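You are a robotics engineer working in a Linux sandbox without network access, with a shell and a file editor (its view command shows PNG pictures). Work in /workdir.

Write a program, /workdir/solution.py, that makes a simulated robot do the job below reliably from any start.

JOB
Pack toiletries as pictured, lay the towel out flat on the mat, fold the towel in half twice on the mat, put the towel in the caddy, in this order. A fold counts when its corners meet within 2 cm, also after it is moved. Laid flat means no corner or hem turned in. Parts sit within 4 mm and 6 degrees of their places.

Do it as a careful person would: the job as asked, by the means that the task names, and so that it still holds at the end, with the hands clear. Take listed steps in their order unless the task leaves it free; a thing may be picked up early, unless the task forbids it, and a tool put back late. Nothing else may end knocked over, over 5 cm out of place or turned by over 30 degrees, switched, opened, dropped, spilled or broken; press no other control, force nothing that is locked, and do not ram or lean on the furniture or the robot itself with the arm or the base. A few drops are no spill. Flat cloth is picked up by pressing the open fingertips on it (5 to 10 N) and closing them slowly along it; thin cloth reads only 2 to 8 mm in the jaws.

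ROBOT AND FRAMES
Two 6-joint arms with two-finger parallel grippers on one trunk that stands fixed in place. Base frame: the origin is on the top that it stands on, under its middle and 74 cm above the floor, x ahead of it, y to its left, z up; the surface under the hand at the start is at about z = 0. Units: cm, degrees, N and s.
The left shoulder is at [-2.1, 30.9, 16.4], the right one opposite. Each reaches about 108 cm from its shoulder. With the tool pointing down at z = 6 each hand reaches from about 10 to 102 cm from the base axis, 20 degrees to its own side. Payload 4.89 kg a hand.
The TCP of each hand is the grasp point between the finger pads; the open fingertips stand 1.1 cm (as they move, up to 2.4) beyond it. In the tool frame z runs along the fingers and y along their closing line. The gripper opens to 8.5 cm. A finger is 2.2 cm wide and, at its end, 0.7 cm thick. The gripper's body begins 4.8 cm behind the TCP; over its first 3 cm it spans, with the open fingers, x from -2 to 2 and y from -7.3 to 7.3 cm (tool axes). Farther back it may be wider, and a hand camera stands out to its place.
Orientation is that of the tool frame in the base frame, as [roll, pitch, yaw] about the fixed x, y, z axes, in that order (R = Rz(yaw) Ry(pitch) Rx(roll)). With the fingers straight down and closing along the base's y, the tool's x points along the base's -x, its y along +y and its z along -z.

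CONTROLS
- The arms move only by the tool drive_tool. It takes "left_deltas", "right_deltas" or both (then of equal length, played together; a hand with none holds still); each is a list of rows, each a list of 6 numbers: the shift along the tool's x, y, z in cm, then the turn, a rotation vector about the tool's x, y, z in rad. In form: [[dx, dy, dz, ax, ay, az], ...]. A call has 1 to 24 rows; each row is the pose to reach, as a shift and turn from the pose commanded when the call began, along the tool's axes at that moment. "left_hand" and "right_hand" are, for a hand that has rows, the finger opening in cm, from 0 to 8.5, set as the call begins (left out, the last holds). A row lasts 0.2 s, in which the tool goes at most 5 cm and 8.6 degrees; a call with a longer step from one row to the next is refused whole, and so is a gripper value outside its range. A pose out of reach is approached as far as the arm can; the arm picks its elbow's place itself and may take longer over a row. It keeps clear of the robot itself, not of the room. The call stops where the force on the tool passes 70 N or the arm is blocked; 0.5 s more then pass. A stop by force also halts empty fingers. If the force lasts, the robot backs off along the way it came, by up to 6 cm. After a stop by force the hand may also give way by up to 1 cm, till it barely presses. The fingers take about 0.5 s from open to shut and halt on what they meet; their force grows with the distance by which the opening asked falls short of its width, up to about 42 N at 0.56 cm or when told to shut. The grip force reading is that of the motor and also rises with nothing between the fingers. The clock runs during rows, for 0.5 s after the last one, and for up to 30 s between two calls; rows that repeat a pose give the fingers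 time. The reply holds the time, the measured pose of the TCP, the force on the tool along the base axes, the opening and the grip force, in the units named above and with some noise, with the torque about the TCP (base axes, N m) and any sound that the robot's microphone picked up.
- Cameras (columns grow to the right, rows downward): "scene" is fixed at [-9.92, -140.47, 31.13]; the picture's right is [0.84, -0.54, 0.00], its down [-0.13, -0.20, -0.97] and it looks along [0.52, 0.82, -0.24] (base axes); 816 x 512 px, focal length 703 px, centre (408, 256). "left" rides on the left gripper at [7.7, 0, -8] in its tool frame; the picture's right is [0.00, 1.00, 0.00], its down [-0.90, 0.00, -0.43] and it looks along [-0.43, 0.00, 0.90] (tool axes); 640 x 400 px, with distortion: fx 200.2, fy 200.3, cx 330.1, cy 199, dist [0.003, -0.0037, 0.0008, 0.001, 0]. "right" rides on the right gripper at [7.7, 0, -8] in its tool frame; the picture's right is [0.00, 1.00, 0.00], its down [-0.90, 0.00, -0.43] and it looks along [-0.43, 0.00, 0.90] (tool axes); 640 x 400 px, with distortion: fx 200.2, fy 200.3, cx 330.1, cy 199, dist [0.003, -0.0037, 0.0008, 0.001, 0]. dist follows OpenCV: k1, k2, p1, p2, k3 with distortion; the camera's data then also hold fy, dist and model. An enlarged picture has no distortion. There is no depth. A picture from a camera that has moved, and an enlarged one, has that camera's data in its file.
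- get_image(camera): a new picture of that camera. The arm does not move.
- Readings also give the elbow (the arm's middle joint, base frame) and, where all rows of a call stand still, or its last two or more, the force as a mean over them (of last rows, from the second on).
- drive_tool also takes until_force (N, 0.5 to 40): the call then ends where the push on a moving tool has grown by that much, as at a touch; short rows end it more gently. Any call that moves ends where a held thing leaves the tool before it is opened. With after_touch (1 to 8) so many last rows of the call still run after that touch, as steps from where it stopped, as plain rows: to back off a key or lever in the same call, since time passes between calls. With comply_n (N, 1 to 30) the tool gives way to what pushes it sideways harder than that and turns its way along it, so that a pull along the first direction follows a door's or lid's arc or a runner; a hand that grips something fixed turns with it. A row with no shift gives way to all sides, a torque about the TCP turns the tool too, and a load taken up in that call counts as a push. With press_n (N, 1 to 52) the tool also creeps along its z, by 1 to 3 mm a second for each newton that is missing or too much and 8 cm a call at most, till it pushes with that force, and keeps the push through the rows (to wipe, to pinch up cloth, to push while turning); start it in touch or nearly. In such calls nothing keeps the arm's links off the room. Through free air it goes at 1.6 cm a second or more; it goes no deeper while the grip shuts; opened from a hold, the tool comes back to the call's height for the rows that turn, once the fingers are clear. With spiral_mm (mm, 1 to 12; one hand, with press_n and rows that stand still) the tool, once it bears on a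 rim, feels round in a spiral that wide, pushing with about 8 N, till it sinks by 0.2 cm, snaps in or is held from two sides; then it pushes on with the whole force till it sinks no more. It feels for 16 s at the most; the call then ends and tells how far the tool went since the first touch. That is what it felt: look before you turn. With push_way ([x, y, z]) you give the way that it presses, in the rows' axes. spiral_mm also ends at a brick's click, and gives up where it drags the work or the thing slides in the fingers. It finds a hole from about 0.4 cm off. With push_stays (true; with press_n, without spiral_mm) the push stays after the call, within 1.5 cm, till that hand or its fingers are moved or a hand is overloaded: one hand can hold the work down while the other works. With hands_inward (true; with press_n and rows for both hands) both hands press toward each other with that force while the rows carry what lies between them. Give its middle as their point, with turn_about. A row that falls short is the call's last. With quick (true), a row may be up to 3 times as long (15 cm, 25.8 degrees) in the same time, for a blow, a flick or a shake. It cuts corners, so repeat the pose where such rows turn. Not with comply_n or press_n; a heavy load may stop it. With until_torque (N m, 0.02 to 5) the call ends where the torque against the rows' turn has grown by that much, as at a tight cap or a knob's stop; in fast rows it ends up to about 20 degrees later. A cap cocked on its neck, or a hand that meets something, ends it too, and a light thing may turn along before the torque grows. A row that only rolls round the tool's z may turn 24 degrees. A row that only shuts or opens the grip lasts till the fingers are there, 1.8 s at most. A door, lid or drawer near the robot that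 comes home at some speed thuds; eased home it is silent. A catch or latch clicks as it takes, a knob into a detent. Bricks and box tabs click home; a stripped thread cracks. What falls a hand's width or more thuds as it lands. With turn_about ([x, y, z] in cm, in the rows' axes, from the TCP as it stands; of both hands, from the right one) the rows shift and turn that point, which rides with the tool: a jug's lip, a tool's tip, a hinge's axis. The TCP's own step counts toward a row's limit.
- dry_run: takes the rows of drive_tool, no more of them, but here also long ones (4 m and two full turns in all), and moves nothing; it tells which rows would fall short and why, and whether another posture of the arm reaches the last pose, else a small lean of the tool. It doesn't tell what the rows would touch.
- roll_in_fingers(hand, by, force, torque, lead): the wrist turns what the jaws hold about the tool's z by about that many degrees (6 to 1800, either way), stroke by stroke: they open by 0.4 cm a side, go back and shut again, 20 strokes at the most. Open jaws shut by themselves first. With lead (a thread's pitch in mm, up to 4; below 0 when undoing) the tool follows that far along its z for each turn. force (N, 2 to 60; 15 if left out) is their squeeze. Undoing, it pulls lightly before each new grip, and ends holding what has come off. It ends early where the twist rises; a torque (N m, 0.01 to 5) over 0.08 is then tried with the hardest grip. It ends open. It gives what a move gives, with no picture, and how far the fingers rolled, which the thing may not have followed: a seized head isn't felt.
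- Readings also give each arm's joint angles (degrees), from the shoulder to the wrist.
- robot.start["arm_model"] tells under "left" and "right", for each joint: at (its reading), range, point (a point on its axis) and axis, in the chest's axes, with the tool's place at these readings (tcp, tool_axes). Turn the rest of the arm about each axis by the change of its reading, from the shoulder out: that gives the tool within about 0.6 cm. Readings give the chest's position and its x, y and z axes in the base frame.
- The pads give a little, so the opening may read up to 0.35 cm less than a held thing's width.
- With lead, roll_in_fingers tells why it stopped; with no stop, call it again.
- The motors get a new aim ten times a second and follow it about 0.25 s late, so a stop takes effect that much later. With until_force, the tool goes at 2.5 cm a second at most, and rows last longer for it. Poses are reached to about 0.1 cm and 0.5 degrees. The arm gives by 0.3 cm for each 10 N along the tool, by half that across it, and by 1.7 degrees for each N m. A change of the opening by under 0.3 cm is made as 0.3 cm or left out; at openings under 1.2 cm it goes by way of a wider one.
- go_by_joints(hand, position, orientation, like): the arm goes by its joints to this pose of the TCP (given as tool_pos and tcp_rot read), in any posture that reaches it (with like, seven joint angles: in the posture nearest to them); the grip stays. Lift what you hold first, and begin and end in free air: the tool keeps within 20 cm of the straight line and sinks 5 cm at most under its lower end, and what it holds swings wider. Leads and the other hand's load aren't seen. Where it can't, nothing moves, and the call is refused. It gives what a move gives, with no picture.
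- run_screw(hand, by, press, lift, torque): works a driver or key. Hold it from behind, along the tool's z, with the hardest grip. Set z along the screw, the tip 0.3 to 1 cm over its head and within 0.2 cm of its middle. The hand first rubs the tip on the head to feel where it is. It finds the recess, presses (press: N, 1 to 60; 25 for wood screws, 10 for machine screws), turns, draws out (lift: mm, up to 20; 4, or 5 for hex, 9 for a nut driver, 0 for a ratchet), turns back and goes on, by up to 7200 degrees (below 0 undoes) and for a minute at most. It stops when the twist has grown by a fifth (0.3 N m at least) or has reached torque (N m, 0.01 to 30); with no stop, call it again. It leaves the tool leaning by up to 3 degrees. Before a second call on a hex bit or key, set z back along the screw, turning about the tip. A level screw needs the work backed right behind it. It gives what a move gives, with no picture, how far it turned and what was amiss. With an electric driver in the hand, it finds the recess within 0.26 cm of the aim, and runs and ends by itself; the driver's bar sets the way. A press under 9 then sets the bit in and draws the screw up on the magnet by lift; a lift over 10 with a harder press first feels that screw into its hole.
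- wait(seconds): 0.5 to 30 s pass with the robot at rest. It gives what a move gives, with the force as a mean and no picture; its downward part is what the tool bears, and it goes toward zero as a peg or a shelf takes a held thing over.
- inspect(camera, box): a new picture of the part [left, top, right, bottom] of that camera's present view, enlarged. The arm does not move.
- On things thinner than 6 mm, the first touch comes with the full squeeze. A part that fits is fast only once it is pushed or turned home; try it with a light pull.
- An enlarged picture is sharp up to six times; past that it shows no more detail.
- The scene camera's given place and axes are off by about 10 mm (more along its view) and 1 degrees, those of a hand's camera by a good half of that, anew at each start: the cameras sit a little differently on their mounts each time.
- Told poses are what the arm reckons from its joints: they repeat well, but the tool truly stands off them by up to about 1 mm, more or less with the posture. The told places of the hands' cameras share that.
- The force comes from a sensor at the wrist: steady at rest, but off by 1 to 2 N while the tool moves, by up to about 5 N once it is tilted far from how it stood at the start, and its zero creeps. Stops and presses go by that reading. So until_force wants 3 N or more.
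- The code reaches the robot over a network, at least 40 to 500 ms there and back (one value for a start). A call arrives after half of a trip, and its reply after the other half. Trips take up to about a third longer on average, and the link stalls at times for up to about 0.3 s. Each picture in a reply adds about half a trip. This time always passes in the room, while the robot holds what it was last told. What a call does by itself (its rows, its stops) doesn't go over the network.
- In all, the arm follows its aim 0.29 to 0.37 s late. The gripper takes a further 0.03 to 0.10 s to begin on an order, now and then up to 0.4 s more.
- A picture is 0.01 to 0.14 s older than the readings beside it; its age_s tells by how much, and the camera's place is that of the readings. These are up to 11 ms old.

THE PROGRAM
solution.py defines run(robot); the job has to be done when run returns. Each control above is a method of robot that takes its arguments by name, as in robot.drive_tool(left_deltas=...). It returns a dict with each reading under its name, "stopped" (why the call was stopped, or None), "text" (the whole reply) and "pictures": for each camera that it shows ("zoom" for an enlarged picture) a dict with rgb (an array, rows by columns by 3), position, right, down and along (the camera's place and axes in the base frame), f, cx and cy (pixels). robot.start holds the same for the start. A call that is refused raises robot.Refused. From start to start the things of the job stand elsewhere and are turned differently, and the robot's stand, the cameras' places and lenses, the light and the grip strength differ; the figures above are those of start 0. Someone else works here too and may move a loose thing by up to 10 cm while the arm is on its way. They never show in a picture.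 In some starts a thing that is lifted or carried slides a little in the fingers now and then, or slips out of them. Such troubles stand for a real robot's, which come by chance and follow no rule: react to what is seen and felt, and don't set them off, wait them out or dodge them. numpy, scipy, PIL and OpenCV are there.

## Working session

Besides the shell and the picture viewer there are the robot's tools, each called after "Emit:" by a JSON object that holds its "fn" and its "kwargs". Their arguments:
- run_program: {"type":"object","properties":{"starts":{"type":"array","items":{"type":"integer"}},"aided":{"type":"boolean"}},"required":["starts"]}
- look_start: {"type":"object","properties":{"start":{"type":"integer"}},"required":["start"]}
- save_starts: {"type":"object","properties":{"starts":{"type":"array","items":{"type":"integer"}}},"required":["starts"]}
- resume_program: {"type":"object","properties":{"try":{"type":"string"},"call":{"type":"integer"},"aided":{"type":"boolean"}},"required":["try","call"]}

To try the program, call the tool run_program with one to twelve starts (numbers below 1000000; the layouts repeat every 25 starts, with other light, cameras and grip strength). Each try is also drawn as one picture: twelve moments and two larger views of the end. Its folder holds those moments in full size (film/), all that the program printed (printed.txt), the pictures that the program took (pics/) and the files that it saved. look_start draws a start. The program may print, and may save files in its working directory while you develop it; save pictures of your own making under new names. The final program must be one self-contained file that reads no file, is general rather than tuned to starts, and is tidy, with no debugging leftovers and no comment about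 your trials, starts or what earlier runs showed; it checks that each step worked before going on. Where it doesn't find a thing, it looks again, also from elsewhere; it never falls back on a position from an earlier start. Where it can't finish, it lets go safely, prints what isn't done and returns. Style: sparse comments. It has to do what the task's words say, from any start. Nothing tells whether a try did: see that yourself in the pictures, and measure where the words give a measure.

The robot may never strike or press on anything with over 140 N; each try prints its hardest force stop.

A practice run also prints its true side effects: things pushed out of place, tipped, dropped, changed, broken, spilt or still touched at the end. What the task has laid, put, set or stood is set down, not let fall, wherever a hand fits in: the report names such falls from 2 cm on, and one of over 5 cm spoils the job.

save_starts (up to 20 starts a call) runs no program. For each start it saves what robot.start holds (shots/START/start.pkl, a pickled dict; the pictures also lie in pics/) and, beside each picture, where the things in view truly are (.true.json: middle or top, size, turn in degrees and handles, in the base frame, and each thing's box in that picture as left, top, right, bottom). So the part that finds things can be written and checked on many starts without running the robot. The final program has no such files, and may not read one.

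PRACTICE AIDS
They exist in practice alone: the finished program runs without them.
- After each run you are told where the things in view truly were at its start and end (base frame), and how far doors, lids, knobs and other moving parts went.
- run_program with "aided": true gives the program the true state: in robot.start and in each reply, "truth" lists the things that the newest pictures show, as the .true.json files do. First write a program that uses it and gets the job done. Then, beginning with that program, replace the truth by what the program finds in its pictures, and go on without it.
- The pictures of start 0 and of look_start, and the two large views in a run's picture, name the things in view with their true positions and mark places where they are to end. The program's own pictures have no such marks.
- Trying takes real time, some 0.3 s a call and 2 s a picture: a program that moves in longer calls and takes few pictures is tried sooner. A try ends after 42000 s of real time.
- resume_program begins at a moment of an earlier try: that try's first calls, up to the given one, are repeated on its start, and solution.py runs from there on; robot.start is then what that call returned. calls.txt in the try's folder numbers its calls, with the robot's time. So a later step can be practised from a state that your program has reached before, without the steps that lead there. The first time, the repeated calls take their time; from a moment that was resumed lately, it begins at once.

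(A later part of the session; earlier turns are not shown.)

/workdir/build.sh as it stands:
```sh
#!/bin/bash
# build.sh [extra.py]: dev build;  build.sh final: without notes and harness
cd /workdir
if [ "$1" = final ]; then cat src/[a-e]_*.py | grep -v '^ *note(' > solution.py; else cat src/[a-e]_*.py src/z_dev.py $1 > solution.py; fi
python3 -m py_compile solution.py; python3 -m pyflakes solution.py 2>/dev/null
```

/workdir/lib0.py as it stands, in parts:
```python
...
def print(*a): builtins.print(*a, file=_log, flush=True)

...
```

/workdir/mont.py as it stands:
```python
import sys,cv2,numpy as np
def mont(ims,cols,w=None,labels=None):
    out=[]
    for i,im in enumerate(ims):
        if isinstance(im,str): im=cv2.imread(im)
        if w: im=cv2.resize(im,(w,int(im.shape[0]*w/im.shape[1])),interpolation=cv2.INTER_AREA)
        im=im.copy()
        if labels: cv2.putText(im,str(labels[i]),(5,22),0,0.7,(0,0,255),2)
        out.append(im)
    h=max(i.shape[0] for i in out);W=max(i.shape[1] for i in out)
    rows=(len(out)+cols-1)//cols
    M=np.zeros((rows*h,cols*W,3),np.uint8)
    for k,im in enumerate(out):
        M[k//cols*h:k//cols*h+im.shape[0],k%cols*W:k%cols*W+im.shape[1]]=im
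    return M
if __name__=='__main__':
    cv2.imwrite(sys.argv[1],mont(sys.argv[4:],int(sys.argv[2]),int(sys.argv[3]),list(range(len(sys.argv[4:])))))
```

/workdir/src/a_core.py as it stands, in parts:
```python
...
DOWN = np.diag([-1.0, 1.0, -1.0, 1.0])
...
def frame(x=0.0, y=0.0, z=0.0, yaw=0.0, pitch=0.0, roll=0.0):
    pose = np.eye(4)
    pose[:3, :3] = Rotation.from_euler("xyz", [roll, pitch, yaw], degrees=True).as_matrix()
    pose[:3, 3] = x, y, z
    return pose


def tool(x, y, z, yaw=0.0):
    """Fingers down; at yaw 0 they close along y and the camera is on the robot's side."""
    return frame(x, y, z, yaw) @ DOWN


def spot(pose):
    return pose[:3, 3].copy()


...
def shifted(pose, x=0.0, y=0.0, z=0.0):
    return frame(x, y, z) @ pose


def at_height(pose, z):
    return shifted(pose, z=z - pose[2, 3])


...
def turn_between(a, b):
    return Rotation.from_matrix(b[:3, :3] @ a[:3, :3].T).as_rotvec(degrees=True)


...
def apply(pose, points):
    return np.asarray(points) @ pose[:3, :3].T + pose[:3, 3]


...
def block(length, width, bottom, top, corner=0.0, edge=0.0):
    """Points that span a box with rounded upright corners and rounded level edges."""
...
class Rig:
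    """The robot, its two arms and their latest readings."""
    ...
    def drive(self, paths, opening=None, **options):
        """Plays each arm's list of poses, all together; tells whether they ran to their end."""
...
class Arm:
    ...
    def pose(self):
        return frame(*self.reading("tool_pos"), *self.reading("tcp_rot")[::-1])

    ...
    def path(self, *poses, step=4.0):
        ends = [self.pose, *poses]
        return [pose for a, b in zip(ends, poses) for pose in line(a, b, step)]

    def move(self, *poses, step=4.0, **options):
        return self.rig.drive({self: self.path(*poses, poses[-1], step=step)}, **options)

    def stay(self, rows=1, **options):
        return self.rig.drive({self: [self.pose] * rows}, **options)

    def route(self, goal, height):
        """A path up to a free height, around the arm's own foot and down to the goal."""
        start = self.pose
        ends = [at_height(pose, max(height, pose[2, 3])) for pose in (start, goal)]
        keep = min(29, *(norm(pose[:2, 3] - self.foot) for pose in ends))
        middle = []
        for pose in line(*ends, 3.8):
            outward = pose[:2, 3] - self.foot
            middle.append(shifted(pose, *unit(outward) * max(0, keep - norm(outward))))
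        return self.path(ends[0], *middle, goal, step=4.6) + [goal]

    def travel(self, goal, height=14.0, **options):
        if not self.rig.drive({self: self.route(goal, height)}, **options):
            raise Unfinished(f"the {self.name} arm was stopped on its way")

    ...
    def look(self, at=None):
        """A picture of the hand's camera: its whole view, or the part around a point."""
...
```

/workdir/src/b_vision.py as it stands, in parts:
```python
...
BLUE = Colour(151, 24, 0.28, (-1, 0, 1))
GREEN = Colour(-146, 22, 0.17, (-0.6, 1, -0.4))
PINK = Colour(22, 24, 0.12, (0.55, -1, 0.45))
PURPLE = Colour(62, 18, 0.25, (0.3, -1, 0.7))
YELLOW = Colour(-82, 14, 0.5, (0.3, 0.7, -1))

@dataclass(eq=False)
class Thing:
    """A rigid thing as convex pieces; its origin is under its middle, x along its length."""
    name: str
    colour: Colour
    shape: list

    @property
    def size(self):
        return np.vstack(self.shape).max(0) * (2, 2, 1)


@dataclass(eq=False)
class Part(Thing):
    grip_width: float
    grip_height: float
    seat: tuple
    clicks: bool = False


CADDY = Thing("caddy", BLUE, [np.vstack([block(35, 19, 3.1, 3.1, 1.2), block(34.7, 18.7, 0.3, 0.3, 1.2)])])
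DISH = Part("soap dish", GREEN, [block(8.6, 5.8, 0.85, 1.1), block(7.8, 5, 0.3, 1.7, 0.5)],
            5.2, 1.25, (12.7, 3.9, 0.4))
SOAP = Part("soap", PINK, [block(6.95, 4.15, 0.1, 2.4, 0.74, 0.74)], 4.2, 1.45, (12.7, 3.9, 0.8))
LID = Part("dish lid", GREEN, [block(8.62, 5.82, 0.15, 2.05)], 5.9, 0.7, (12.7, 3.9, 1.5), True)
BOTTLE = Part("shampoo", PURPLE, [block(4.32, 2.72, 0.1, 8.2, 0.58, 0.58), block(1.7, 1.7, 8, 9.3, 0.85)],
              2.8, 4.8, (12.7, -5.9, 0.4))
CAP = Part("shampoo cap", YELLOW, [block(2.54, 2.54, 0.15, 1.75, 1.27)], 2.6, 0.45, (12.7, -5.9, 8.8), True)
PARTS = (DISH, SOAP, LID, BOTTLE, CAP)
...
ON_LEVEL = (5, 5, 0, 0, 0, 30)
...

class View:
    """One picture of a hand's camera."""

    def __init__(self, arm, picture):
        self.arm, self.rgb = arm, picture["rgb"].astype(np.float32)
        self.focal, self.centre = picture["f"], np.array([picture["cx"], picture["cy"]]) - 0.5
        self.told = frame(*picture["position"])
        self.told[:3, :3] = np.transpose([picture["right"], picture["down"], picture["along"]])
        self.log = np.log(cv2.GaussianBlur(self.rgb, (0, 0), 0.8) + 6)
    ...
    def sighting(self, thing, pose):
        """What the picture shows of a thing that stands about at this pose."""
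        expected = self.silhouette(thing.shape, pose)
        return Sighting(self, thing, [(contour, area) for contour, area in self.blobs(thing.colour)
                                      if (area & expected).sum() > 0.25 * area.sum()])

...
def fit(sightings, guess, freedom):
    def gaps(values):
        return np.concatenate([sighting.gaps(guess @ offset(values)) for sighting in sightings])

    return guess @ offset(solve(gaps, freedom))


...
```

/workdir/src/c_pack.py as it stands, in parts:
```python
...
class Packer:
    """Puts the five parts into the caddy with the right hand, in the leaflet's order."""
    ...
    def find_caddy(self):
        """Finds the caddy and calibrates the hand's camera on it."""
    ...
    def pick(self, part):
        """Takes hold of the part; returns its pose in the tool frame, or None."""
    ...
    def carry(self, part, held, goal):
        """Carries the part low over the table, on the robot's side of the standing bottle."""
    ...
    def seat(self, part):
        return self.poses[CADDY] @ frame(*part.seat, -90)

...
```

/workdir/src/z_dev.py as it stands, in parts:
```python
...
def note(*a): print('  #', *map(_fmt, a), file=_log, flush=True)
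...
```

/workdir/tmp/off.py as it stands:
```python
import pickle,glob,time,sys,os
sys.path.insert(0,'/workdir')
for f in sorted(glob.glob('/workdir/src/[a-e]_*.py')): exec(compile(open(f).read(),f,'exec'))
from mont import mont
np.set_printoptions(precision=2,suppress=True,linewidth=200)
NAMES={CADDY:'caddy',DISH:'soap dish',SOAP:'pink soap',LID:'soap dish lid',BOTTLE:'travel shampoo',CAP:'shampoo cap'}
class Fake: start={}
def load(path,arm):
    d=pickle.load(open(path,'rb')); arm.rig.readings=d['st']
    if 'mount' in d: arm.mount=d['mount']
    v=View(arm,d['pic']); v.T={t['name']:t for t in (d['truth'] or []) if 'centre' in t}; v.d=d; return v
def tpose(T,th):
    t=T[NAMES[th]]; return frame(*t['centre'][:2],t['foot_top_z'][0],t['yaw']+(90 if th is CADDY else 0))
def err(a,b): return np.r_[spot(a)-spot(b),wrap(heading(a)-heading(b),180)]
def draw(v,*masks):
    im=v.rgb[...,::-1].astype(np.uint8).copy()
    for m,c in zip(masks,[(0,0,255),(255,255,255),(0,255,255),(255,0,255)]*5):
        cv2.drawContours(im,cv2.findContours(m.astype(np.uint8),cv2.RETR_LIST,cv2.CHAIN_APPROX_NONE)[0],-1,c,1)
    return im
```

```bash
cd /workdir && grep -e STOP -e "\['" runs/019_*/log.txt | grep -v -e ': touch' -e 'heard: snap' | sed 's/runs.019_start//; s/.log.txt//; s/right_//; s/ g=[0-9.]*//' | cut -c1-260; echo; grep -v -e '^w' -e '= soap dish \[' -e '= pink' runs/019_start6/log.txt | sed 's/right_//; s/ g=[0-9.]*//' | cut -c1-150 | sed -n '/^47 /,/^56 /p'
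```

```text
0:94 place r t=204.8 p=[42.23, -97.91, 12.43] r=[180.0, -0.2, 88.9] F=[-0.5, 0.6, 0.8] o=3.4 {'hand': 3.4}  ['heard: thud, thud']
0:95 place r t=206.2 p=[42.16, -97.68, 14.43] r=[179.9, -0.1, 88.5] F=[-0.1, 0.4, -0.5] o=3.4   ['heard: thud']
2:20 carry r t=40.9 p=[31.62, -45.42, 7.16] r=[-175.1, 0.2, 90.5] F=[-0.4, 0.7, -0.2] o=4.64  STOP row 7 (right hand): the held thing left the tool; the commanded pose is now the measured one 
3:100 look_down_on r t=173.4 p=[49.14, -50.06, 13.52] r=[180.0, -0.4, 90.4] F=[-0.1, 0.7, 4.0] o=0.0  STOP row 4 (right hand): the force on the tool passed its limit at 70 N (the readings are from after the stop); the commanded pose is now the me ['stops so fa
6:78 carry r t=136.4 p=[44.25, -81.32, 11.15] r=[179.9, 0.0, 164.0] F=[0.2, 1.6, 1.9] o=2.4  STOP row 5 (right hand): the held thing left the tool; the commanded pose is now the measured one 
6:80 place r t=140.6 p=[47.09, -98.25, 11.31] r=[-179.8, 0.2, 90.6] F=[0.2, -0.1, 0.4] o=2.23  STOP row 11 (right hand): the held thing left the tool; the commanded pose is now the measured one 
8:100 look_down_on r t=193.6 p=[43.02, -74.23, 11.9] r=[-179.7, -0.7, 89.6] F=[-0.1, 0.0, 0.2] o=0.0   ['heard: thud']

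47 pick r t=88.2 p=[47.59, -69.29, 5.72] r=[179.9, -0.1, 90.4] F=[-0.1, -0.1, 0.1] o=7.51 {'until_force': 8}  
      = soap dish lid [44.6, -68.3, 1.5] -90.0 0
49 look_down_on r t=90.3 p=[47.5, -74.85, 13.97] r=[-179.9, 0.0, 89.9] F=[0.4, 0.0, 0.7] o=7.51   
51 pick r t=92.3 p=[44.83, -68.18, 14.03] r=[-180.0, 0.0, 90.4] F=[1.3, -0.4, 0.0] o=7.51 {'hand': 7.5}  
52 pick r t=96.5 p=[44.75, -68.3, 5.75] r=[-180.0, 0.0, 90.4] F=[0.1, -0.3, 0.2] o=7.51 {'until_force': 8}  
54 pick r t=98.8 p=[44.66, -68.24, 2.63] r=[-180.0, 0.0, 89.9] F=[-0.8, 0.4, 0.2] o=7.51 {'until_force': 6}  
55 pick r t=100.1 p=[44.66, -68.24, 2.65] r=[-180.0, 0.0, 89.9] F=[-0.3, 0.4, 0.4] o=5.88 {'hand': 5.3}  
57 carry r t=105.1 p=[39.11, -88.27, 6.48] r=[-179.6, 0.2, 90.4] F=[0.2, -0.4, -0.1] o=5.83   
      = soap dish lid [39.0, -88.3, 4.6] -89.0 0
  # held [-0.02  0.    2.41] seen [ 0.05 -0.02  3.13] [-0.   -0.34 -0.04] 0.97 [ 34.36 -92.26   0.     0.81]
59 place r t=107.1 p=[47.04, -88.14, 6.45] r=[179.9, 0.0, 90.8] F=[0.1, 0.4, -0.3] o=5.83   
      = soap dish lid [46.9, -88.1, 4.5] -89.0 0
60 place r t=109.2 p=[47.04, -88.16, 4.9] r=[179.9, 0.0, 90.8] F=[0.2, 0.0, -0.5] o=5.83 {'until_force': 5} STOP row 8 (right hand): touch 
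      = soap dish lid [46.9, -88.2, 3.0] -89.0 0
  # touch [0.04 0.01 0.99]
61 place r t=111.0 p=[47.07, -88.22, 4.5] r=[179.9, 0.0, 90.8] F=[-0.6, 1.6, 11.0] o=5.83 {'press_n': 12}  ['heard: snap']
      = soap dish lid [47.0, -88.2, 2.6] -89.0 0
  # press [ 0.07 -0.05  0.59]
62 place r t=112.9 p=[47.07, -88.22, 4.51] r=[179.9, 0.0, 90.8] F=[0.1, -0.2, -0.3] o=6.79 {'hand': 6.7}  
63 place r t=114.0 p=[46.94, -88.1, 7.46] r=[179.9, 0.0, 90.8] F=[0.2, 0.0, -0.7] o=6.79   
64 place r t=115.5 p=[46.94, -88.1, 7.45] r=[179.9, 0.0, 91.2] F=[0.3, 0.1, -1.1] o=0.0 {'hand': 0.0}  
65 place r t=117.4 p=[46.97, -88.15, 6.11] r=[179.9, 0.0, 90.7] F=[0.6, -0.7, 1.2] o=0.0 {'until_force': 5} STOP row 7 (right hand): touch 
  # top [-0.03  0.02  0.16]
66 place r t=118.9 p=[47.04, -88.18, 6.05] r=[179.8, 0.2, 90.7] F=[-2.3, 4.5, 24.0] o=0.0 {'press_n': 25}  
      = caddy [34.4, -92.3, 1.6] -89.0 0
      = soap dish lid [47.0, -88.3, 2.6] -89.0 0
  # push [ 0.04 -0.01  0.1 ]
67 place r t=120.4 p=[47.07, -88.19, 6.01] r=[179.7, 0.2, 90.5] F=[-5.1, 11.4, 50.5] o=0.0 {'press_n': 50}  
      = soap dish lid [47.1, -88.3, 2.5] -89.0 0
  # push [ 0.07 -0.02  0.06]
68 look_down_on r t=122.3 p=[46.99, -93.86, 11.69] r=[-179.6, -0.2, 90.3] F=[0.1, -0.1, -0.6] o=0.0   
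      = soap dish lid [47.0, -88.2, 2.6] -89.0 0
  # seated [ 0.02  0.02 -0.07] [0.   0.   0.11] 0.99 [ 34.41 -92.3    0.     0.61]
70 look_down_on r t=124.4 p=[45.39, -83.13, 14.03] r=[179.8, -0.3, 89.8] F=[-0.1, -0.6, -1.0] o=0.0   
72 pick r t=128.8 p=[45.34, -77.39, 13.96] r=[-179.9, -0.2, -179.3] F=[0.6, -0.6, 0.0] o=4.44 {'hand': 4.4}  
73 pick r t=129.9 p=[45.38, -77.33, 13.44] r=[-179.9, -0.2, -179.3] F=[0.6, -0.6, 0.6] o=4.44 {'until_force': 8}  
75 pick r t=133.5 p=[45.34, -77.41, 7.33] r=[179.9, 0.3, -178.9] F=[0.2, 0.1, -0.3] o=4.44 {'until_force': 6}  
76 pick r t=134.8 p=[45.34, -77.41, 7.35] r=[180.0, 0.3, -178.9] F=[0.3, 0.3, 0.6] o=2.81 {'hand': 2.2}  
78 carry r t=136.4 p=[44.25, -81.32, 11.15] r=[179.9, 0.0, 164.0] F=[0.2, 1.6, 1.9] o=2.4  STOP row 5 (right hand): the held thing left the tool; the 
      = travel shampoo [44.3, -80.6, 5.2] -16.0 15
      = shampoo cap [34.1, -78.2, 1.3] 87.0 0
      = white toiletry tray [39.4, -72.9, 0.6] -93.0 0
  # held [0.01 0.   7.08] seen [0.74 0.02 7.4 ] [0.   3.36 0.01] 0.52 [ 34.37 -92.37   0.     0.68]
80 place r t=140.6 p=[47.09, -98.25, 11.31] r=[-179.8, 0.2, 90.6] F=[0.2, -0.1, 0.4] o=2.23  STOP row 11 (right hand): the held thing left the tool; t
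      = caddy [32.8, -114.8, -22.6] -171.0 83
      = travel shampoo [47.2, -96.0, 5.6] -79.0 31
      = soap dish lid [45.7, -117.3, -24.7] -166.0 80
      = shampoo cap [34.6, -90.7, 1.3] 76.0 0
      = white toiletry tray [40.7, -86.4, 0.6] -104.0 0
81 place r t=141.7 p=[47.13, -98.24, 11.31] r=[-179.8, 0.2, 90.7] F=[0.0, -1.0, 1.8] o=2.23 {'until_force': 5} STOP row 3 (right hand): touch ['heard:
      = caddy [19.7, -128.8, -72.4] 142.0 180
      = soap dish lid [2.1, -183.8, -71.8] -13.0 0
  # touch [-0.01 -0.11  3.83]
82 place r t=143.4 p=[47.04, -98.36, 11.2] r=[-179.7, 0.4, 90.7] F=[-0.7, -2.5, 11.3] o=2.28 {'press_n': 12}  
      = travel shampoo [47.2, -96.1, 5.6] -79.0 33
      = shampoo cap [34.6, -90.6, 1.3] 76.0 0
  # press [-0.1  -0.23  3.72]
83 place r t=145.3 p=[47.02, -98.35, 11.22] r=[-179.6, 0.4, 90.7] F=[0.7, -0.3, 0.3] o=3.55 {'hand': 3.6}  
      = travel shampoo [48.1, -100.9, 2.0] -159.0 97
      = white toiletry tray [40.8, -86.4, 0.6] -103.0 0
84 look_down_on r t=147.1 p=[47.2, -103.74, 13.43] r=[179.9, -0.2, 90.2] F=[0.6, -0.4, -0.1] o=3.55   
  # seated [ 0.36 -0.56  1.5 ] [ 0.    0.   20.28] 0.84 [ 34.37 -92.37   0.     0.68]
86 look_down_on r t=150.0 p=[34.19, -83.12, 13.97] r=[179.8, -0.1, 89.7] F=[1.0, -0.1, -0.5] o=3.55   
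88 pick r t=152.1 p=[34.62, -90.55, 14.0] r=[-179.8, 0.2, 90.2] F=[0.4, 0.0, -0.1] o=4.15 {'hand': 4.2}  
89 pick r t=156.3 p=[34.66, -90.59, 5.94] r=[180.0, -0.3, 89.7] F=[0.2, -0.3, 0.1] o=4.15 {'until_force': 8}  
91 pick r t=158.5 p=[34.66, -90.6, 3.05] r=[179.9, 0.3, 90.1] F=[-0.1, 0.1, 0.5] o=4.15 {'until_force': 6}  
92 pick r t=159.8 p=[34.67, -90.59, 3.06] r=[179.9, 0.3, 90.1] F=[-0.4, -0.1, 0.9] o=2.57 {'hand': 2.0}  
94 carry r t=163.0 p=[39.11, -98.11, 13.48] r=[179.7, -0.3, 90.5] F=[0.5, -0.1, 0.3] o=2.57   
      = shampoo cap [39.0, -98.2, 11.7] 77.0 1
  # held [0.   0.   2.77] seen [ 0.04 -0.02  2.72] [ 0.   -0.31  0.  ] 0.94 [ 34.37 -92.37   0.     0.68]
96 place r t=165.1 p=[47.19, -98.12, 13.55] r=[-180.0, 0.2, 91.0] F=[-0.3, -0.8, 0.3] o=2.57   
      = shampoo cap [47.1, -98.2, 11.8] 77.0 0
97 place r t=167.6 p=[47.06, -98.06, 11.31] r=[180.0, 0.1, 90.5] F=[0.1, -0.4, -0.3] o=2.57 {'until_force': 5}  
      = shampoo cap [46.9, -98.2, 9.6] 77.0 0
  # touch [-0.08  0.06 -0.26]
98 place r t=169.3 p=[47.06, -98.11, 8.73] r=[180.0, 0.1, 90.5] F=[0.7, -0.5, 0.8] o=2.57 {'press_n': 12}  
      = shampoo cap [46.9, -98.2, 7.0] 77.0 0
  # press [-0.08  0.01 -2.84]
99 place r t=170.4 p=[47.06, -98.13, 8.69] r=[-179.7, -0.1, 90.5] F=[1.0, -0.7, 0.4] o=3.48 {'hand': 3.4}  
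      = shampoo cap [46.6, -99.5, 4.4] 81.0 8
100 place r t=171.7 p=[47.12, -98.12, 14.98] r=[179.9, 0.1, 90.5] F=[0.3, -0.2, -0.8] o=3.48   
101 place r t=172.8 p=[47.12, -98.12, 14.96] r=[179.9, 0.1, 90.5] F=[0.4, 0.1, -0.5] o=0.0 {'hand': 0.0}  
102 place r t=175.5 p=[47.14, -98.08, 12.52] r=[179.9, 0.1, 91.0] F=[0.3, 0.1, 0.6] o=0.0 {'until_force': 5}  
  # top [ 0.    0.04 -0.43]
103 place r t=177.1 p=[47.18, -98.1, 10.09] r=[179.9, 0.1, 91.0] F=[0.0, -0.7, -0.6] o=0.0 {'press_n': 25}  
  # push [ 0.04  0.02 -2.86]
104 place r t=178.6 p=[47.2, -98.16, 7.95] r=[179.9, 0.2, 91.0] F=[-0.9, 0.4, 5.3] o=0.0 {'press_n': 50}  
      = travel shampoo [48.1, -101.0, 2.0] -159.0 96
  # push [ 0.06 -0.04 -5.  ]
105 look_down_on r t=180.5 p=[47.11, -103.8, 13.75] r=[-179.9, -0.4, 89.9] F=[0.7, 0.5, -0.8] o=0.0   
      = travel shampoo [48.1, -101.0, 2.0] -159.0 97
  # seated [-0.14  0.01 -0.04] [0.   0.   7.55] 0.70 [ 34.37 -92.37   0.     0.68]
```

```bash
cd /workdir && grep -v -e '^w' -e '= soap dish' -e '= pink' runs/019_start0/log.txt | sed 's/right_//; s/ g=[0-9.]*//' | cut -c1-150 | sed -n '/^86 /,/^95 /p'; for r in runs/019_*; do echo $r $(grep -e '# touch' -e '# press' $r/log.txt | sed 's/[][]/ /g' | awk '{printf "%s%s", $5, (NR%2?">":"  ")}') $(grep 'snap' $r/log.txt | grep -o "press_n': [0-9]*" | cut -c10-); done; grep '# held' runs/019_*/log.txt | sed 's/[][]/ /g' | awk '{printf "%5.2f %5.2f %4.1f %s |%s", $8-$4, $10-$6, $12, $14, (NR%5?"":"\n")}'
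```

```text
86 pick r t=188.1 p=[32.54, -76.7, 3.11] r=[-180.0, 0.1, 90.0] F=[-0.5, 0.2, 0.4] o=4.22 {'until_force': 6}  
87 pick r t=190.5 p=[32.54, -76.7, 3.12] r=[-180.0, 0.1, 90.0] F=[0.0, 0.0, 0.6] o=2.59 {'hand': 2.0}  
89 carry r t=195.7 p=[34.29, -97.71, 13.58] r=[-179.9, 0.2, 89.1] F=[-0.3, 0.1, -0.5] o=2.59   
      = shampoo cap [34.3, -97.8, 11.7] 87.0 0
  # held [-0.05  0.    2.79] seen [ 0.08 -0.    2.62] [-0.    0.35  0.  ] 0.92 [ 29.64 -91.67   0.    -1.13]
91 place r t=198.5 p=[42.26, -97.78, 13.56] r=[180.0, -0.2, 89.0] F=[-1.1, 0.0, 0.3] o=2.59   
      = shampoo cap [42.2, -97.8, 11.7] 87.0 0
92 place r t=200.8 p=[42.2, -97.87, 12.41] r=[180.0, -0.2, 88.9] F=[-0.4, 0.8, 1.4] o=2.59 {'until_force': 5} STOP row 7 (right hand): touch 
      = caddy [29.6, -91.6, 1.6] -91.0 0
      = shampoo cap [42.2, -97.9, 10.6] 87.0 0
  # touch [-0.03 -0.1   0.82]
93 place r t=202.8 p=[42.23, -97.92, 12.41] r=[180.0, -0.1, 89.0] F=[-1.1, 1.8, 10.9] o=2.59 {'press_n': 12}  
      = travel shampoo [42.2, -97.6, 5.0] -91.0 0
      = shampoo cap [42.2, -98.0, 10.6] 87.0 0
  # press [ 0.   -0.15  0.82]
94 place r t=204.8 p=[42.23, -97.91, 12.43] r=[180.0, -0.2, 88.9] F=[-0.5, 0.6, 0.8] o=3.4 {'hand': 3.4}  ['heard: thud, thud']
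      = caddy [29.6, -91.7, 1.6] -91.0 0
      = travel shampoo [42.2, -97.6, 5.1] -91.0 0
      = shampoo cap [39.0, -126.3, -68.1] -24.0 135
95 place r t=206.2 p=[42.16, -97.68, 14.43] r=[179.9, -0.1, 88.5] F=[-0.1, 0.4, -0.5] o=3.4   ['heard: thud']
runs/019_start0 -0.01>-0.02 0.05>0.03 0.45>0.1 2.19>-0. 0.82>0.82 25
runs/019_start1 -0.07>-0.09 0.01>0. 0.24>-0.1 -0.15>-0.16 0.68>0.59 12 25
runs/019_start10 -0.09>-0.1 -0.>-0.03 0.32>0.01 -0.17>-0.18 0.58>0.02 50 25
runs/019_start11 -0.04>-0.09 -0.07>-0.1 0.33>0.01 1.95>-0.06 0.67>-0.24 25 25
runs/019_start12 -0.05>-0.04 -0.01>-0.02 0.75>0.46 2.05>0.15 0.68>-0.04 25 50
runs/019_start2 -0.25>-0.67 -0.28>-0.39 -0.31>-0.53 -0.01>-0.02 0.81>0.27 25
runs/019_start3 -0.08>-0.13 -0.03>-0.07 0.34>0.03 1.98>0.65 0.63>0.51 25
runs/019_start5 -0.04>-0.02 0.08>0.05 0.49>0.13 -0.07>-0.07 0.69>0.01 25 50
runs/019_start6 0.4>-0.11 0.06>0.03 0.99>0.59 3.83>3.72 -0.26>-2.84 12
runs/019_start7 -0.07>-0.09 0.02>0.01 0.1>0.05 -0.06>-0.07 0.72>0.68 25
runs/019_start8 0.45>-0.04 -0.06>-0.08 0.37>0.02 1.97>0.76 0.75>0.68 25
runs/019_start9 -0.16>-0.16 -0.03>-0.04 0.35>-0.09 1.93>0.24 0.61>0.59 12
-0.05  0.06 -0.8 0.96 | 0.12 -0.13  0.0 0.94 | 0.01  0.02 -0.6 0.97 | 0.00  0.09 -0.7 0.90 | 0.13 -0.17  0.3 0.92 |
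-0.10  0.09 -0.6 0.97 | 0.12 -0.11 -0.3 0.95 |-0.06 -0.02 -0.0 0.97 | 0.08  0.01 -0.6 0.88 | 0.25 -0.30 -0.2 0.94 |
 0.02  0.00 -0.5 0.94 | 0.16 -0.12 -0.1 0.91 | 0.07  0.01 -0.9 0.96 | 0.10  0.01 -0.7 0.93 | 0.16 -0.23 -0.3 0.91 |
-0.02  0.02 -0.2 0.96 | 0.14 -0.17 -0.8 0.92 | 0.02 -0.03 -0.7 0.96 | 0.00  0.03 -1.0 0.90 | 0.13 -0.12 -0.2 0.91 |
 0.02  0.05 -0.3 0.97 | 0.13 -0.15 -0.4 0.96 | 0.03  0.40 -0.4 0.97 | 0.03 -0.07 -0.7 0.91 | 0.13 -0.15 -0.3 0.93 |
 0.52  1.56 -4.9 0.40 | 0.15 -0.16  0.0 0.94 |-0.01 -0.02 -0.3 0.97 | 0.08  0.11 -0.4 0.88 | 0.10 -0.10  0.1 0.90 |
-0.04 -0.02 -0.3 0.97 | 0.19 -0.18 -0.7 0.95 | 0.02  0.01 -0.2 0.97 | 0.02  0.01 -1.0 0.89 | 0.15 -0.23 -0.1 0.92 |
 0.01  0.07 -0.8 0.97 | 0.16 -0.13 -0.2 0.95 | 0.02 -0.02 -0.4 0.98 | 0.08  0.11 -0.1 0.90 | 0.20 -0.19 -0.0 0.94 |
-0.05  0.04 -0.7 0.94 | 0.13 -0.11 -0.2 0.95 | 0.07  0.72 -0.3 0.97 | 0.73  0.32  3.4 0.52 | 0.04 -0.05 -0.3 0.94 |
-0.02  0.02 -0.7 0.96 | 0.10 -0.10 -0.4 0.94 | 0.02  0.02 -0.4 0.97 | 0.09  0.00 -1.1 0.92 | 0.14 -0.21 -0.0 0.94 |
-0.04  0.06  0.0 0.94 | 0.09 -0.07 -0.4 0.91 | 0.01 -0.02 -0.5 0.96 |-0.83  0.13 -5.0 0.90 | 0.21 -0.16 -1.5 0.90 |
-0.07  0.11 -0.7 0.96 | 0.16 -0.11 -0.3 0.95 |-0.01  0.04 -0.5 0.97 |-0.01 -0.03 -1.6 0.90 | 0.42 -0.44 -1.3 0.95 |
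```

```bash
cd /workdir && grep -h '# touch' runs/019_*/log.txt | sed 's/[][]/ /g' | awk '{sx+=$3;sy+=$4;xx+=$3*$3;yy+=$4*$4} END{print "motion err mean",sx/NR,sy/NR,"rms",sqrt(xx/NR),sqrt(yy/NR)}'; cat > tmp/t6.py <<'E'
from off import *
import re
R={}
for r in sorted(glob.glob('runs/019_*')):
    arm=Rig(Fake).right; out=[]
    L=open(r+'/log.txt').read().split('\n')
    seated=[next(x for x in L[i::-1] if x.startswith('w')) for i,l in enumerate(L) if '# seated' in l]
    staged=[next(x for x in L[i::-1] if x.startswith('w')) for i,l in enumerate(L) if '# held' in l]
    if r.endswith(('t2','t6')): continue
    for k,p in enumerate(PARTS[:4]):
        v=load(f'{r}/{seated[k]}.pkl',arm); T=v.T; c0=tpose(T,CADDY)
        c=fit([v.sighting(CADDY,c0)],c0,ON_LEVEL); q=fit([v.sighting(p,tpose(T,p))],tpose(T,p),ON_LEVEL)
        R.setdefault('true seat '+p.name,[]).append(spot(inv(c0)@tpose(T,p))); R.setdefault('seen seat '+p.name,[]).append(spot(inv(c)@q))
        w=load(f'{r}/{staged[k+1]}.pkl',arm); c2=fit([w.sighting(CADDY,c)],c,ON_LEVEL); n=PARTS[k+1]
        R.setdefault('staged-seated caddy at seat of '+n.name,[]).append(apply(c2,n.seat)-apply(c,n.seat))
        q2=fit([w.sighting(p,q)],q,ON_LEVEL)
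        h=fit([w.sighting(n,tpose(w.T,n))],tpose(w.T,n),ON_LEVEL); eh=err(h,tpose(w.T,n))[:3]
        R.setdefault('rel err (seated view) '+p.name,[]).append(err(q,tpose(T,p))[:3]-eh); R.setdefault('rel err (staged view) '+p.name,[]).append(err(q2,tpose(T,p))[:3]-eh)
        R.setdefault('held err '+n.name,[]).append(eh); R.setdefault('tcp err '+n.name,[]).append((spot(arm.pose)-spot(tpose(w.T,n)))*[1,1,0])
        R.setdefault('seated err - tcp err '+p.name,[]).append(err(q,tpose(T,p))[:3]-(spot(arm.pose)-spot(tpose(w.T,n)))*[1,1,0])
for k in sorted(R): print(f'{k:50s}',np.mean(R[k],0),np.std(R[k],0))
E
OMP_NUM_THREADS=1 python3 tmp/t6.py
```

```text
motion err mean 0.00916667 -0.0231667 rms 0.0358004 0.0436463
held err dish lid                                  [0.01 0.1  0.  ] [0.05 0.06 0.  ]
held err shampoo                                   [-0.13  0.18  0.  ] [0.12 0.08 0.  ]
held err shampoo cap                               [0.   0.19 0.  ] [0.05 0.07 0.  ]
held err soap                                      [0.02 0.15 0.  ] [0.06 0.05 0.  ]
rel err (seated view) dish lid                     [ 0.14 -0.13  0.  ] [0.11 0.06 0.  ]
rel err (seated view) shampoo                      [ 0.03 -0.17  0.  ] [0.05 0.04 0.  ]
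rel err (seated view) soap                         [-0.01 -0.1   0.  ] [0.05 0.06 0.  ]
rel err (seated view) soap dish                    [-0.01 -0.1   0.  ] [0.05 0.05 0.  ]
rel err (staged view) dish lid                     [ 0.07 -0.16  0.  ] [0.12 0.05 0.  ]
rel err (staged view) shampoo                      [ 0.14 -0.22  0.  ] [0.11 0.12 0.  ]
rel err (staged view) soap                         [-0.02 -0.08  0.  ] [0.04 0.04 0.  ]
rel err (staged view) soap dish                    [-0.03 -0.11  0.  ] [0.05 0.04 0.  ]
seated err - tcp err dish lid                      [0.01 0.06 0.  ] [0.05 0.07 0.  ]
seated err - tcp err shampoo                       [ 0.02 -0.02  0.  ] [0.06 0.06 0.  ]
seated err - tcp err soap                          [-0.02 -0.02  0.  ] [0.06 0.04 0.  ]
seated err - tcp err soap dish                     [-0. -0.  0.] [0.05 0.05 0.  ]
seen seat dish lid                                 [12.71  3.86  1.6 ] [0.04 0.01 0.  ]
seen seat shampoo                                  [12.72 -5.73  0.4 ] [0.04 0.05 0.  ]
seen seat soap                                     [12.68  3.78  0.8 ] [0.06 0.07 0.  ]
seen seat soap dish                                [12.74  3.86  0.4 ] [0.04 0.03 0.  ]
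staged-seated caddy at seat of dish lid            [-0.03 -0.03  0.  ] [0.03 0.06 0.  ]
staged-seated caddy at seat of shampoo             [0.02 0.03 0.  ] [0.03 0.06 0.  ]
staged-seated caddy at seat of shampoo cap         [ 0.04 -0.   -0.  ] [0.03 0.03 0.  ]
staged-seated caddy at seat of soap                [-0.01 -0.03 -0.  ] [0.03 0.06 0.  ]
tcp err dish lid                                   [0.02 0.02 0.  ] [0.06 0.04 0.  ]
tcp err shampoo                                    [ 0.   -0.01  0.  ] [0.04 0.05 0.  ]
tcp err shampoo cap                                [0.01 0.04 0.  ] [0.05 0.08 0.  ]
tcp err soap                                       [0.02 0.05 0.  ] [0.05 0.06 0.  ]
true seat dish lid                                 [12.71  3.8   1.6 ] [0.04 0.09 0.  ]
true seat shampoo                                  [12.68 -5.74  0.4 ] [0.07 0.07 0.  ]
true seat soap                                     [12.69  3.79  0.8 ] [0.09 0.07 0.  ]
true seat soap dish                                [12.74  3.82  0.4 ] [0.05 0.08 0.  ]
```

```bash
cd /workdir && grep -v -e '^w' -e '= soap dish' -e '= pink' runs/019_start8/log.txt | sed 's/right_//; s/ g=[0-9.]*//' | cut -c1-150 | sed -n '/^70 /,/^78 /p'; cat > tmp/t7.py <<'E'
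from off import *
for r in sorted(glob.glob('runs/019_*')):
    arm=Rig(Fake).right; out=[]
    L=[l for l in open(r+'/log.txt').read().split('\n')]
    idx=[i for i,l in enumerate(L) if '# held' in l]
    for p,i in zip(PARTS,idx):
        ws=[x for x in L[i::-1] if x.startswith('w')][:2]
        h=[float(x) for x in L[i].split('[')[1].split(']')[0].split()]; held=frame(*h)@DOWN; est=[]
        for w in ws[::-1]:
            v=load(f'{r}/{w}.pkl',arm); est.append(inv(arm.pose)@fit([v.sighting(p,arm.pose@held)],arm.pose@held,(1,.05,.5,0,8,.2)))
        d=spot(est[1])-spot(est[0]); out.append(f'{d[0]:5.2f} {d[2]:5.2f} {turn_between(*est)[1]:4.1f}')
    print(r[14:].ljust(3),' | '.join(out))
E
OMP_NUM_THREADS=1 python3 tmp/t7.py
```

```text
70 pick r t=140.6 p=[45.99, -46.59, 7.34] r=[-179.9, 0.2, -179.9] F=[-0.3, -0.3, 0.6] o=4.4 {'until_force': 6}  
71 pick r t=142.1 p=[45.99, -46.59, 7.36] r=[-179.9, 0.3, -179.9] F=[-0.4, 0.1, 0.2] o=2.79 {'hand': 2.2}  
73 carry r t=146.7 p=[35.16, -68.75, 11.09] r=[-179.5, 0.0, 85.8] F=[-0.1, 0.2, -0.9] o=2.79   
      = travel shampoo [35.2, -68.8, 8.8] -94.0 1
  # held [0.07 0.   7.04] seen [-0.76 -0.05  7.17] [ 0.   -4.95 -0.01] 0.90 [ 30.98 -61.8    0.    -3.98]
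75 place r t=149.2 p=[43.27, -68.65, 11.06] r=[179.9, 0.0, 85.9] F=[-0.5, 0.2, -0.9] o=2.79   
      = travel shampoo [43.3, -68.7, 8.7] -94.0 0
76 place r t=151.7 p=[43.27, -68.63, 9.41] r=[179.9, 0.0, 85.8] F=[0.6, -0.1, -1.0] o=2.79 {'until_force': 5} STOP row 9 (right hand): touch 
      = travel shampoo [43.3, -68.6, 7.1] -94.0 0
  # touch [0.04 0.01 1.97]
77 place r t=153.5 p=[43.24, -68.67, 8.2] r=[179.9, 0.0, 85.9] F=[-0.3, -0.1, -0.5] o=2.79 {'press_n': 12}  
      = travel shampoo [43.3, -68.7, 5.9] -94.0 0
  # press [ 0.01 -0.03  0.76]
78 place r t=154.8 p=[43.23, -68.67, 8.19] r=[179.9, 0.0, 85.9] F=[0.0, -0.2, 0.3] o=3.61 {'hand': 3.6}  
0    0.00  0.02 -0.4 |  0.11 -0.11  0.4 |  0.03 -0.02 -0.3 | -0.05  0.03 -1.6 |  0.20 -0.22  1.1
1   -0.05  0.08 -0.8 |  0.08 -0.11  0.5 |  0.01 -0.03 -0.2 |  0.06 -0.01  0.3 |  0.28 -0.31  0.5
10   0.01  0.02 -0.4 |  0.08 -0.08  0.5 |  0.05 -0.04 -0.3 | -0.07 -0.01 -4.0 |  0.17 -0.17  1.0
11   0.03 -0.04 -0.2 |  0.08 -0.12  0.5 |  0.04 -0.06 -0.6 | -0.04  0.02 -0.8 |  0.11 -0.14 -0.1
12   0.03 -0.00 -0.2 |  0.09 -0.12  0.4 |  0.05  0.39 -0.2 |  0.00 -0.10 -1.5 |  0.12 -0.11 -0.6
2    0.57  1.53 -8.4 |  0.15 -0.17  1.2 |  0.05 -0.04 -0.1 |  0.03  0.02 -1.4 |  0.07 -0.14 -0.4
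3    0.01 -0.04  0.0 |  0.15 -0.20  1.3 |  0.04 -0.06 -0.1 |  0.03 -0.19 -1.0 |  0.15 -0.18  0.3
5    0.04  0.03 -0.3 |  0.13 -0.14  0.7 |  0.06 -0.06 -0.2 |  0.04  0.12 -0.3 |  0.22 -0.16  0.8
6    0.02  0.00 -0.5 |  0.05 -0.10  0.5 |  0.09  0.68  0.1 |  0.76  0.26  2.5 |  0.09 -0.14 -0.0
7    0.01  0.00 -0.2 |  0.05 -0.10  0.1 |  0.03  0.00 -0.5 |  0.10 -0.14 -0.6 |  0.17 -0.21  1.1
8    0.00 -0.01 -0.0 |  0.02 -0.05  0.2 |  0.03 -0.01 -0.1 | -0.89 -0.30 -13.7 |  0.13 -0.13 -2.6
9   -0.02  0.03 -1.1 |  0.14 -0.16  0.9 |  0.02 -0.03 -0.5 |  0.06 -0.19 -0.4 |  0.42 -0.43 -1.4
```

```bash
cd /workdir
python3 - <<'E'
s=open('src/b_vision.py').read()
a=s.index('@dataclass(eq=False)\nclass Part'); b=s.index('class View:')
s=s[:a]+'''@dataclass(eq=False)
class Part(Thing):
    """The fingertips take it grip_height above its foot; its seat is given in the caddy's frame."""
    grip_width: float
    grip_height: float
    seat: tuple
    clicks: bool = False


CADDY = Thing("caddy", BLUE, [np.vstack([block(35, 19, 3.1, 3.1, 1.2), block(34.7, 18.7, 0.3, 0.3, 1.2)])])
DISH = Part("soap dish", GREEN, [block(8.6, 5.8, 0.75, 1.05), block(7.8, 5, 0.3, 1.65, 0.5)],
            5.2, 1.25, (12.72, 3.85, 0.4))
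SOAP = Part("soap", PINK, [block(6.95, 4.15, 0.1, 2.4, 0.74, 0.74)], 4.2, 1.4, (12.72, 3.85, 0.8))
LID = Part("dish lid", GREEN, [block(8.62, 5.82, 0.15, 2.05)], 5.9, 0.5, (12.72, 3.85, 1.55), clicks=True)
BOTTLE = Part("shampoo", PURPLE, [block(4.32, 2.72, 0.1, 8.2, 0.58, 0.58), block(1.7, 1.7, 8, 9.3, 0.85)],
              2.8, 5.8, (12.7, -5.74, 0.4))
CAP = Part("shampoo cap", YELLOW, [block(2.54, 2.54, 0.3, 1.8, 1.27)], 2.6, 0.4, (12.7, -5.74, 8.8), clicks=True)
PARTS = (DISH, SOAP, LID, BOTTLE, CAP)

# How far a fit may stray from its guess: shifts and turns along the thing's own axes.
ON_LEVEL = (5, 5, 0, 0, 0, 30)
UPRIGHT = (5, 5, 1, 0, 0, 30)
ANYHOW = (2, 2, 2, 15, 15, 30)
SLID_DOWN = (0.02, 0.05, 1, 0, 0, 0)


'''+s[b:]
open('src/b_vision.py','w').write(s)
s=open('src/a_core.py').read()
s=s.replace('''    def route(self''','''    def rise(self, by, **options):
        """Backs off upward. After a press the aim lies deeper than the hand, so this comes first."""
        return self.move(shifted(self.pose, z=by), **options)

    def route(self''')
open('src/a_core.py','w').write(s)
E
cat > tmp/x1.py <<'E'
def dev_run(robot):
    rig = Rig(robot)
    rig.drive({arm: arm.path(tool(*arm.pose[:2, 3], 38)) for arm in (rig.left, rig.right)})
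    rig.left.travel(tool(36, 55, 40))
    P = Packer(rig); P.find_caddy(); arm = rig.right
    for part in (BOTTLE, CAP):
        held = P.pick(part)
        above = max(P.CARRY_HEIGHT, part.seat[2] + 2)
        P.carry(part, held, at_height(shifted(P.seat(part), x=-8), above))
        for dx, dy in ((0, .3), (.35, .25), (0, 0)) if part is BOTTLE else ((0, -.7), (.3, .3), (0, -.25), (0, 0)):
            view = arm.look()
            P.poses[CADDY] = fit([view.sighting(CADDY, P.poses[CADDY])], P.poses[CADDY], ON_LEVEL)
            goal = shifted(P.seat(part) @ inv(held), dx, dy)
            arm.move(shifted(goal, z=above - part.seat[2]), step=2)
            arm.move(shifted(goal, z=-0.3), step=0.3, until_force=4)
            note("touch", dx, dy, spot(arm.pose) - spot(goal))
            if arm.pose[2, 3] > goal[2, 3] + .3:
                arm.stay(3, press_n=8, spiral_mm=5)
                note("spiral", spot(arm.pose) - spot(goal), rig.readings['stopped'])
            if dx or dy: arm.move(at_height(arm.pose, goal[2, 3] + above - part.seat[2] + .3), step=1)
        arm.stay(opening=5); arm.rise(4)
E
./build.sh tmp/x1.py
```

```text
(no output)
```

Emit:
{"fn": "run_program", "kwargs": {"starts": [7,9], "aided": true}}

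```text
start 7: the program ran to its end; ended at 163 s after 65 calls; force stops 0; side effects: none; picture: runs/020_start7/film.png
truly, at the start (base frame, cm): caddy middle [36.3, -43.6, 1.6], turned -89.0 degrees; soap dish middle [28.3, -19.3, 1.3], turned -95.0 degrees; pink soap middle [36.8, -20.0, 1.6], turned -90.0 degrees; travel shampoo middle [42.1, -28.5, 5.1], turned -5.0 degrees; soap dish lid middle [45.0, -20.6, 1.5], turned -95.0 degrees; shampoo cap middle [31.1, -27.6, 1.3], turned 85.0 degrees; towel middle [36.8, 28.9, 0.4], its own corners [[23.5, 52.1, 1.0], [22.3, 8.1, 0.4], [49.8, 6.3, 0.4], [50.6, 49.8, 0.5]], 100% lying open; mat top [38.5, 17.0, 0.2], turned -90.0 degrees; caddy top [31.6, -43.6, 0.4], turned -89.0 degrees; caddy leaflet middle [64.6, -32.0, 13.3], turned -90.0 degrees; white toiletry tray middle [36.6, -22.5, 0.6], turned -95.0 degrees
truly, at the end (base frame, cm): caddy middle [36.6, -43.0, 1.6], turned -88.0 degrees; soap dish middle [28.3, -19.3, 1.3], turned -95.0 degrees; pink soap middle [36.8, -20.0, 1.6], turned -90.0 degrees; travel shampoo middle [49.5, -48.3, 5.1], turned -88.0 degrees; soap dish lid middle [45.0, -20.6, 1.5], turned -95.0 degrees; shampoo cap middle [49.5, -48.3, 9.7], turned 84.0 degrees; towel middle [36.8, 28.9, 0.4], its own corners [[23.5, 52.1, 1.0], [22.3, 8.1, 0.4], [49.8, 6.3, 0.4], [50.6, 49.8, 0.5]], 100% lying open; mat top [38.5, 17.0, 0.2], turned -90.0 degrees; caddy top [31.9, -43.1, 0.4], turned -88.0 degrees; caddy leaflet middle [64.6, -32.0, 13.3], turned -90.0 degrees; white toiletry tray middle [36.6, -22.5, 0.6], turned -95.0 degrees; mosquito trap middle [47.0, 54.5, 6.8], turned -90.0 degrees; emergency lantern middle [47.3, 66.4, 7.5], turned -90.0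 degrees; green lead middle [32.0, 63.8, 0.2]; yellow lead middle [22.5, 60.3, 0.2]

start 9: the program ran to its end; ended at 215 s after 64 calls; force stops 0; side effects: none; picture: runs/020_start9/film.png
truly, at the start (base frame, cm): caddy middle [33.4, -92.8, 1.6], turned -93.0 degrees; soap dish middle [28.5, -68.5, 1.3], turned -91.0 degrees; pink soap middle [37.0, -68.7, 1.6], turned -86.0 degrees; travel shampoo middle [42.8, -76.9, 5.1], turned -1.0 degrees; soap dish lid middle [45.3, -68.9, 1.5], turned -91.0 degrees; shampoo cap middle [31.8, -76.7, 1.3], turned 89.0 degrees; towel middle [42.1, -21.4, 0.4], its own corners [[27.9, 1.2, 0.3], [28.6, -43.0, 0.4], [56.2, -43.2, 0.4], [54.9, 0.8, 0.8]], 100% lying open; mat top [38.5, -33.0, 0.2], turned -90.0 degrees; caddy top [28.7, -92.5, 0.4], turned -93.0 degrees; mosquito trap middle [46.7, 4.7, 6.8], turned -93.0 degrees; emergency lantern middle [47.3, 16.4, 7.5], turned -90.0 degrees; green lead middle [32.0, 13.8, 0.2]; wifi router middle [48.1, 27.8, 7.3], turned -90.0 degrees; white toiletry tray middle [37.0, -71.2, 0.6], turned -91.0 degrees; green small plug middle [34.2, 28.5, 0.5], turned 0.0 degrees; green wide plug middle [29.8, 28.7, 0.5], turned 0.0 degrees
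truly, at the end (base frame, cm): caddy middle [34.0, -91.5, 1.6], turned -92.0 degrees; soap dish middle [28.5, -68.5, 1.3], turned -91.0 degrees; pink soap middle [37.0, -68.7, 1.6], turned -86.0 degrees; travel shampoo middle [46.4, -97.7, 5.1], turned -92.0 degrees; soap dish lid middle [45.3, -68.9, 1.5], turned -91.0 degrees; shampoo cap middle [46.4, -97.8, 9.7], turned 85.0 degrees; towel middle [42.1, -21.4, 0.4], its own corners [[27.9, 1.2, 0.3], [28.6, -43.0, 0.4], [56.2, -43.2, 0.4], [54.9, 0.8, 0.8]], 100% lying open; mat top [38.5, -33.0, 0.2], turned -90.0 degrees; caddy top [29.3, -91.3, 0.4], turned -92.0 degrees; caddy leaflet middle [64.3, -81.9, 13.3], turned -90.0 degrees; white toiletry tray middle [37.0, -71.2, 0.6], turned -91.0 degrees; battery pack middle [47.1, 61.2, 6.9], turned -90.0 degrees; charging chart middle [63.9, 39.0, 18.7], turned -90.0 degrees
```

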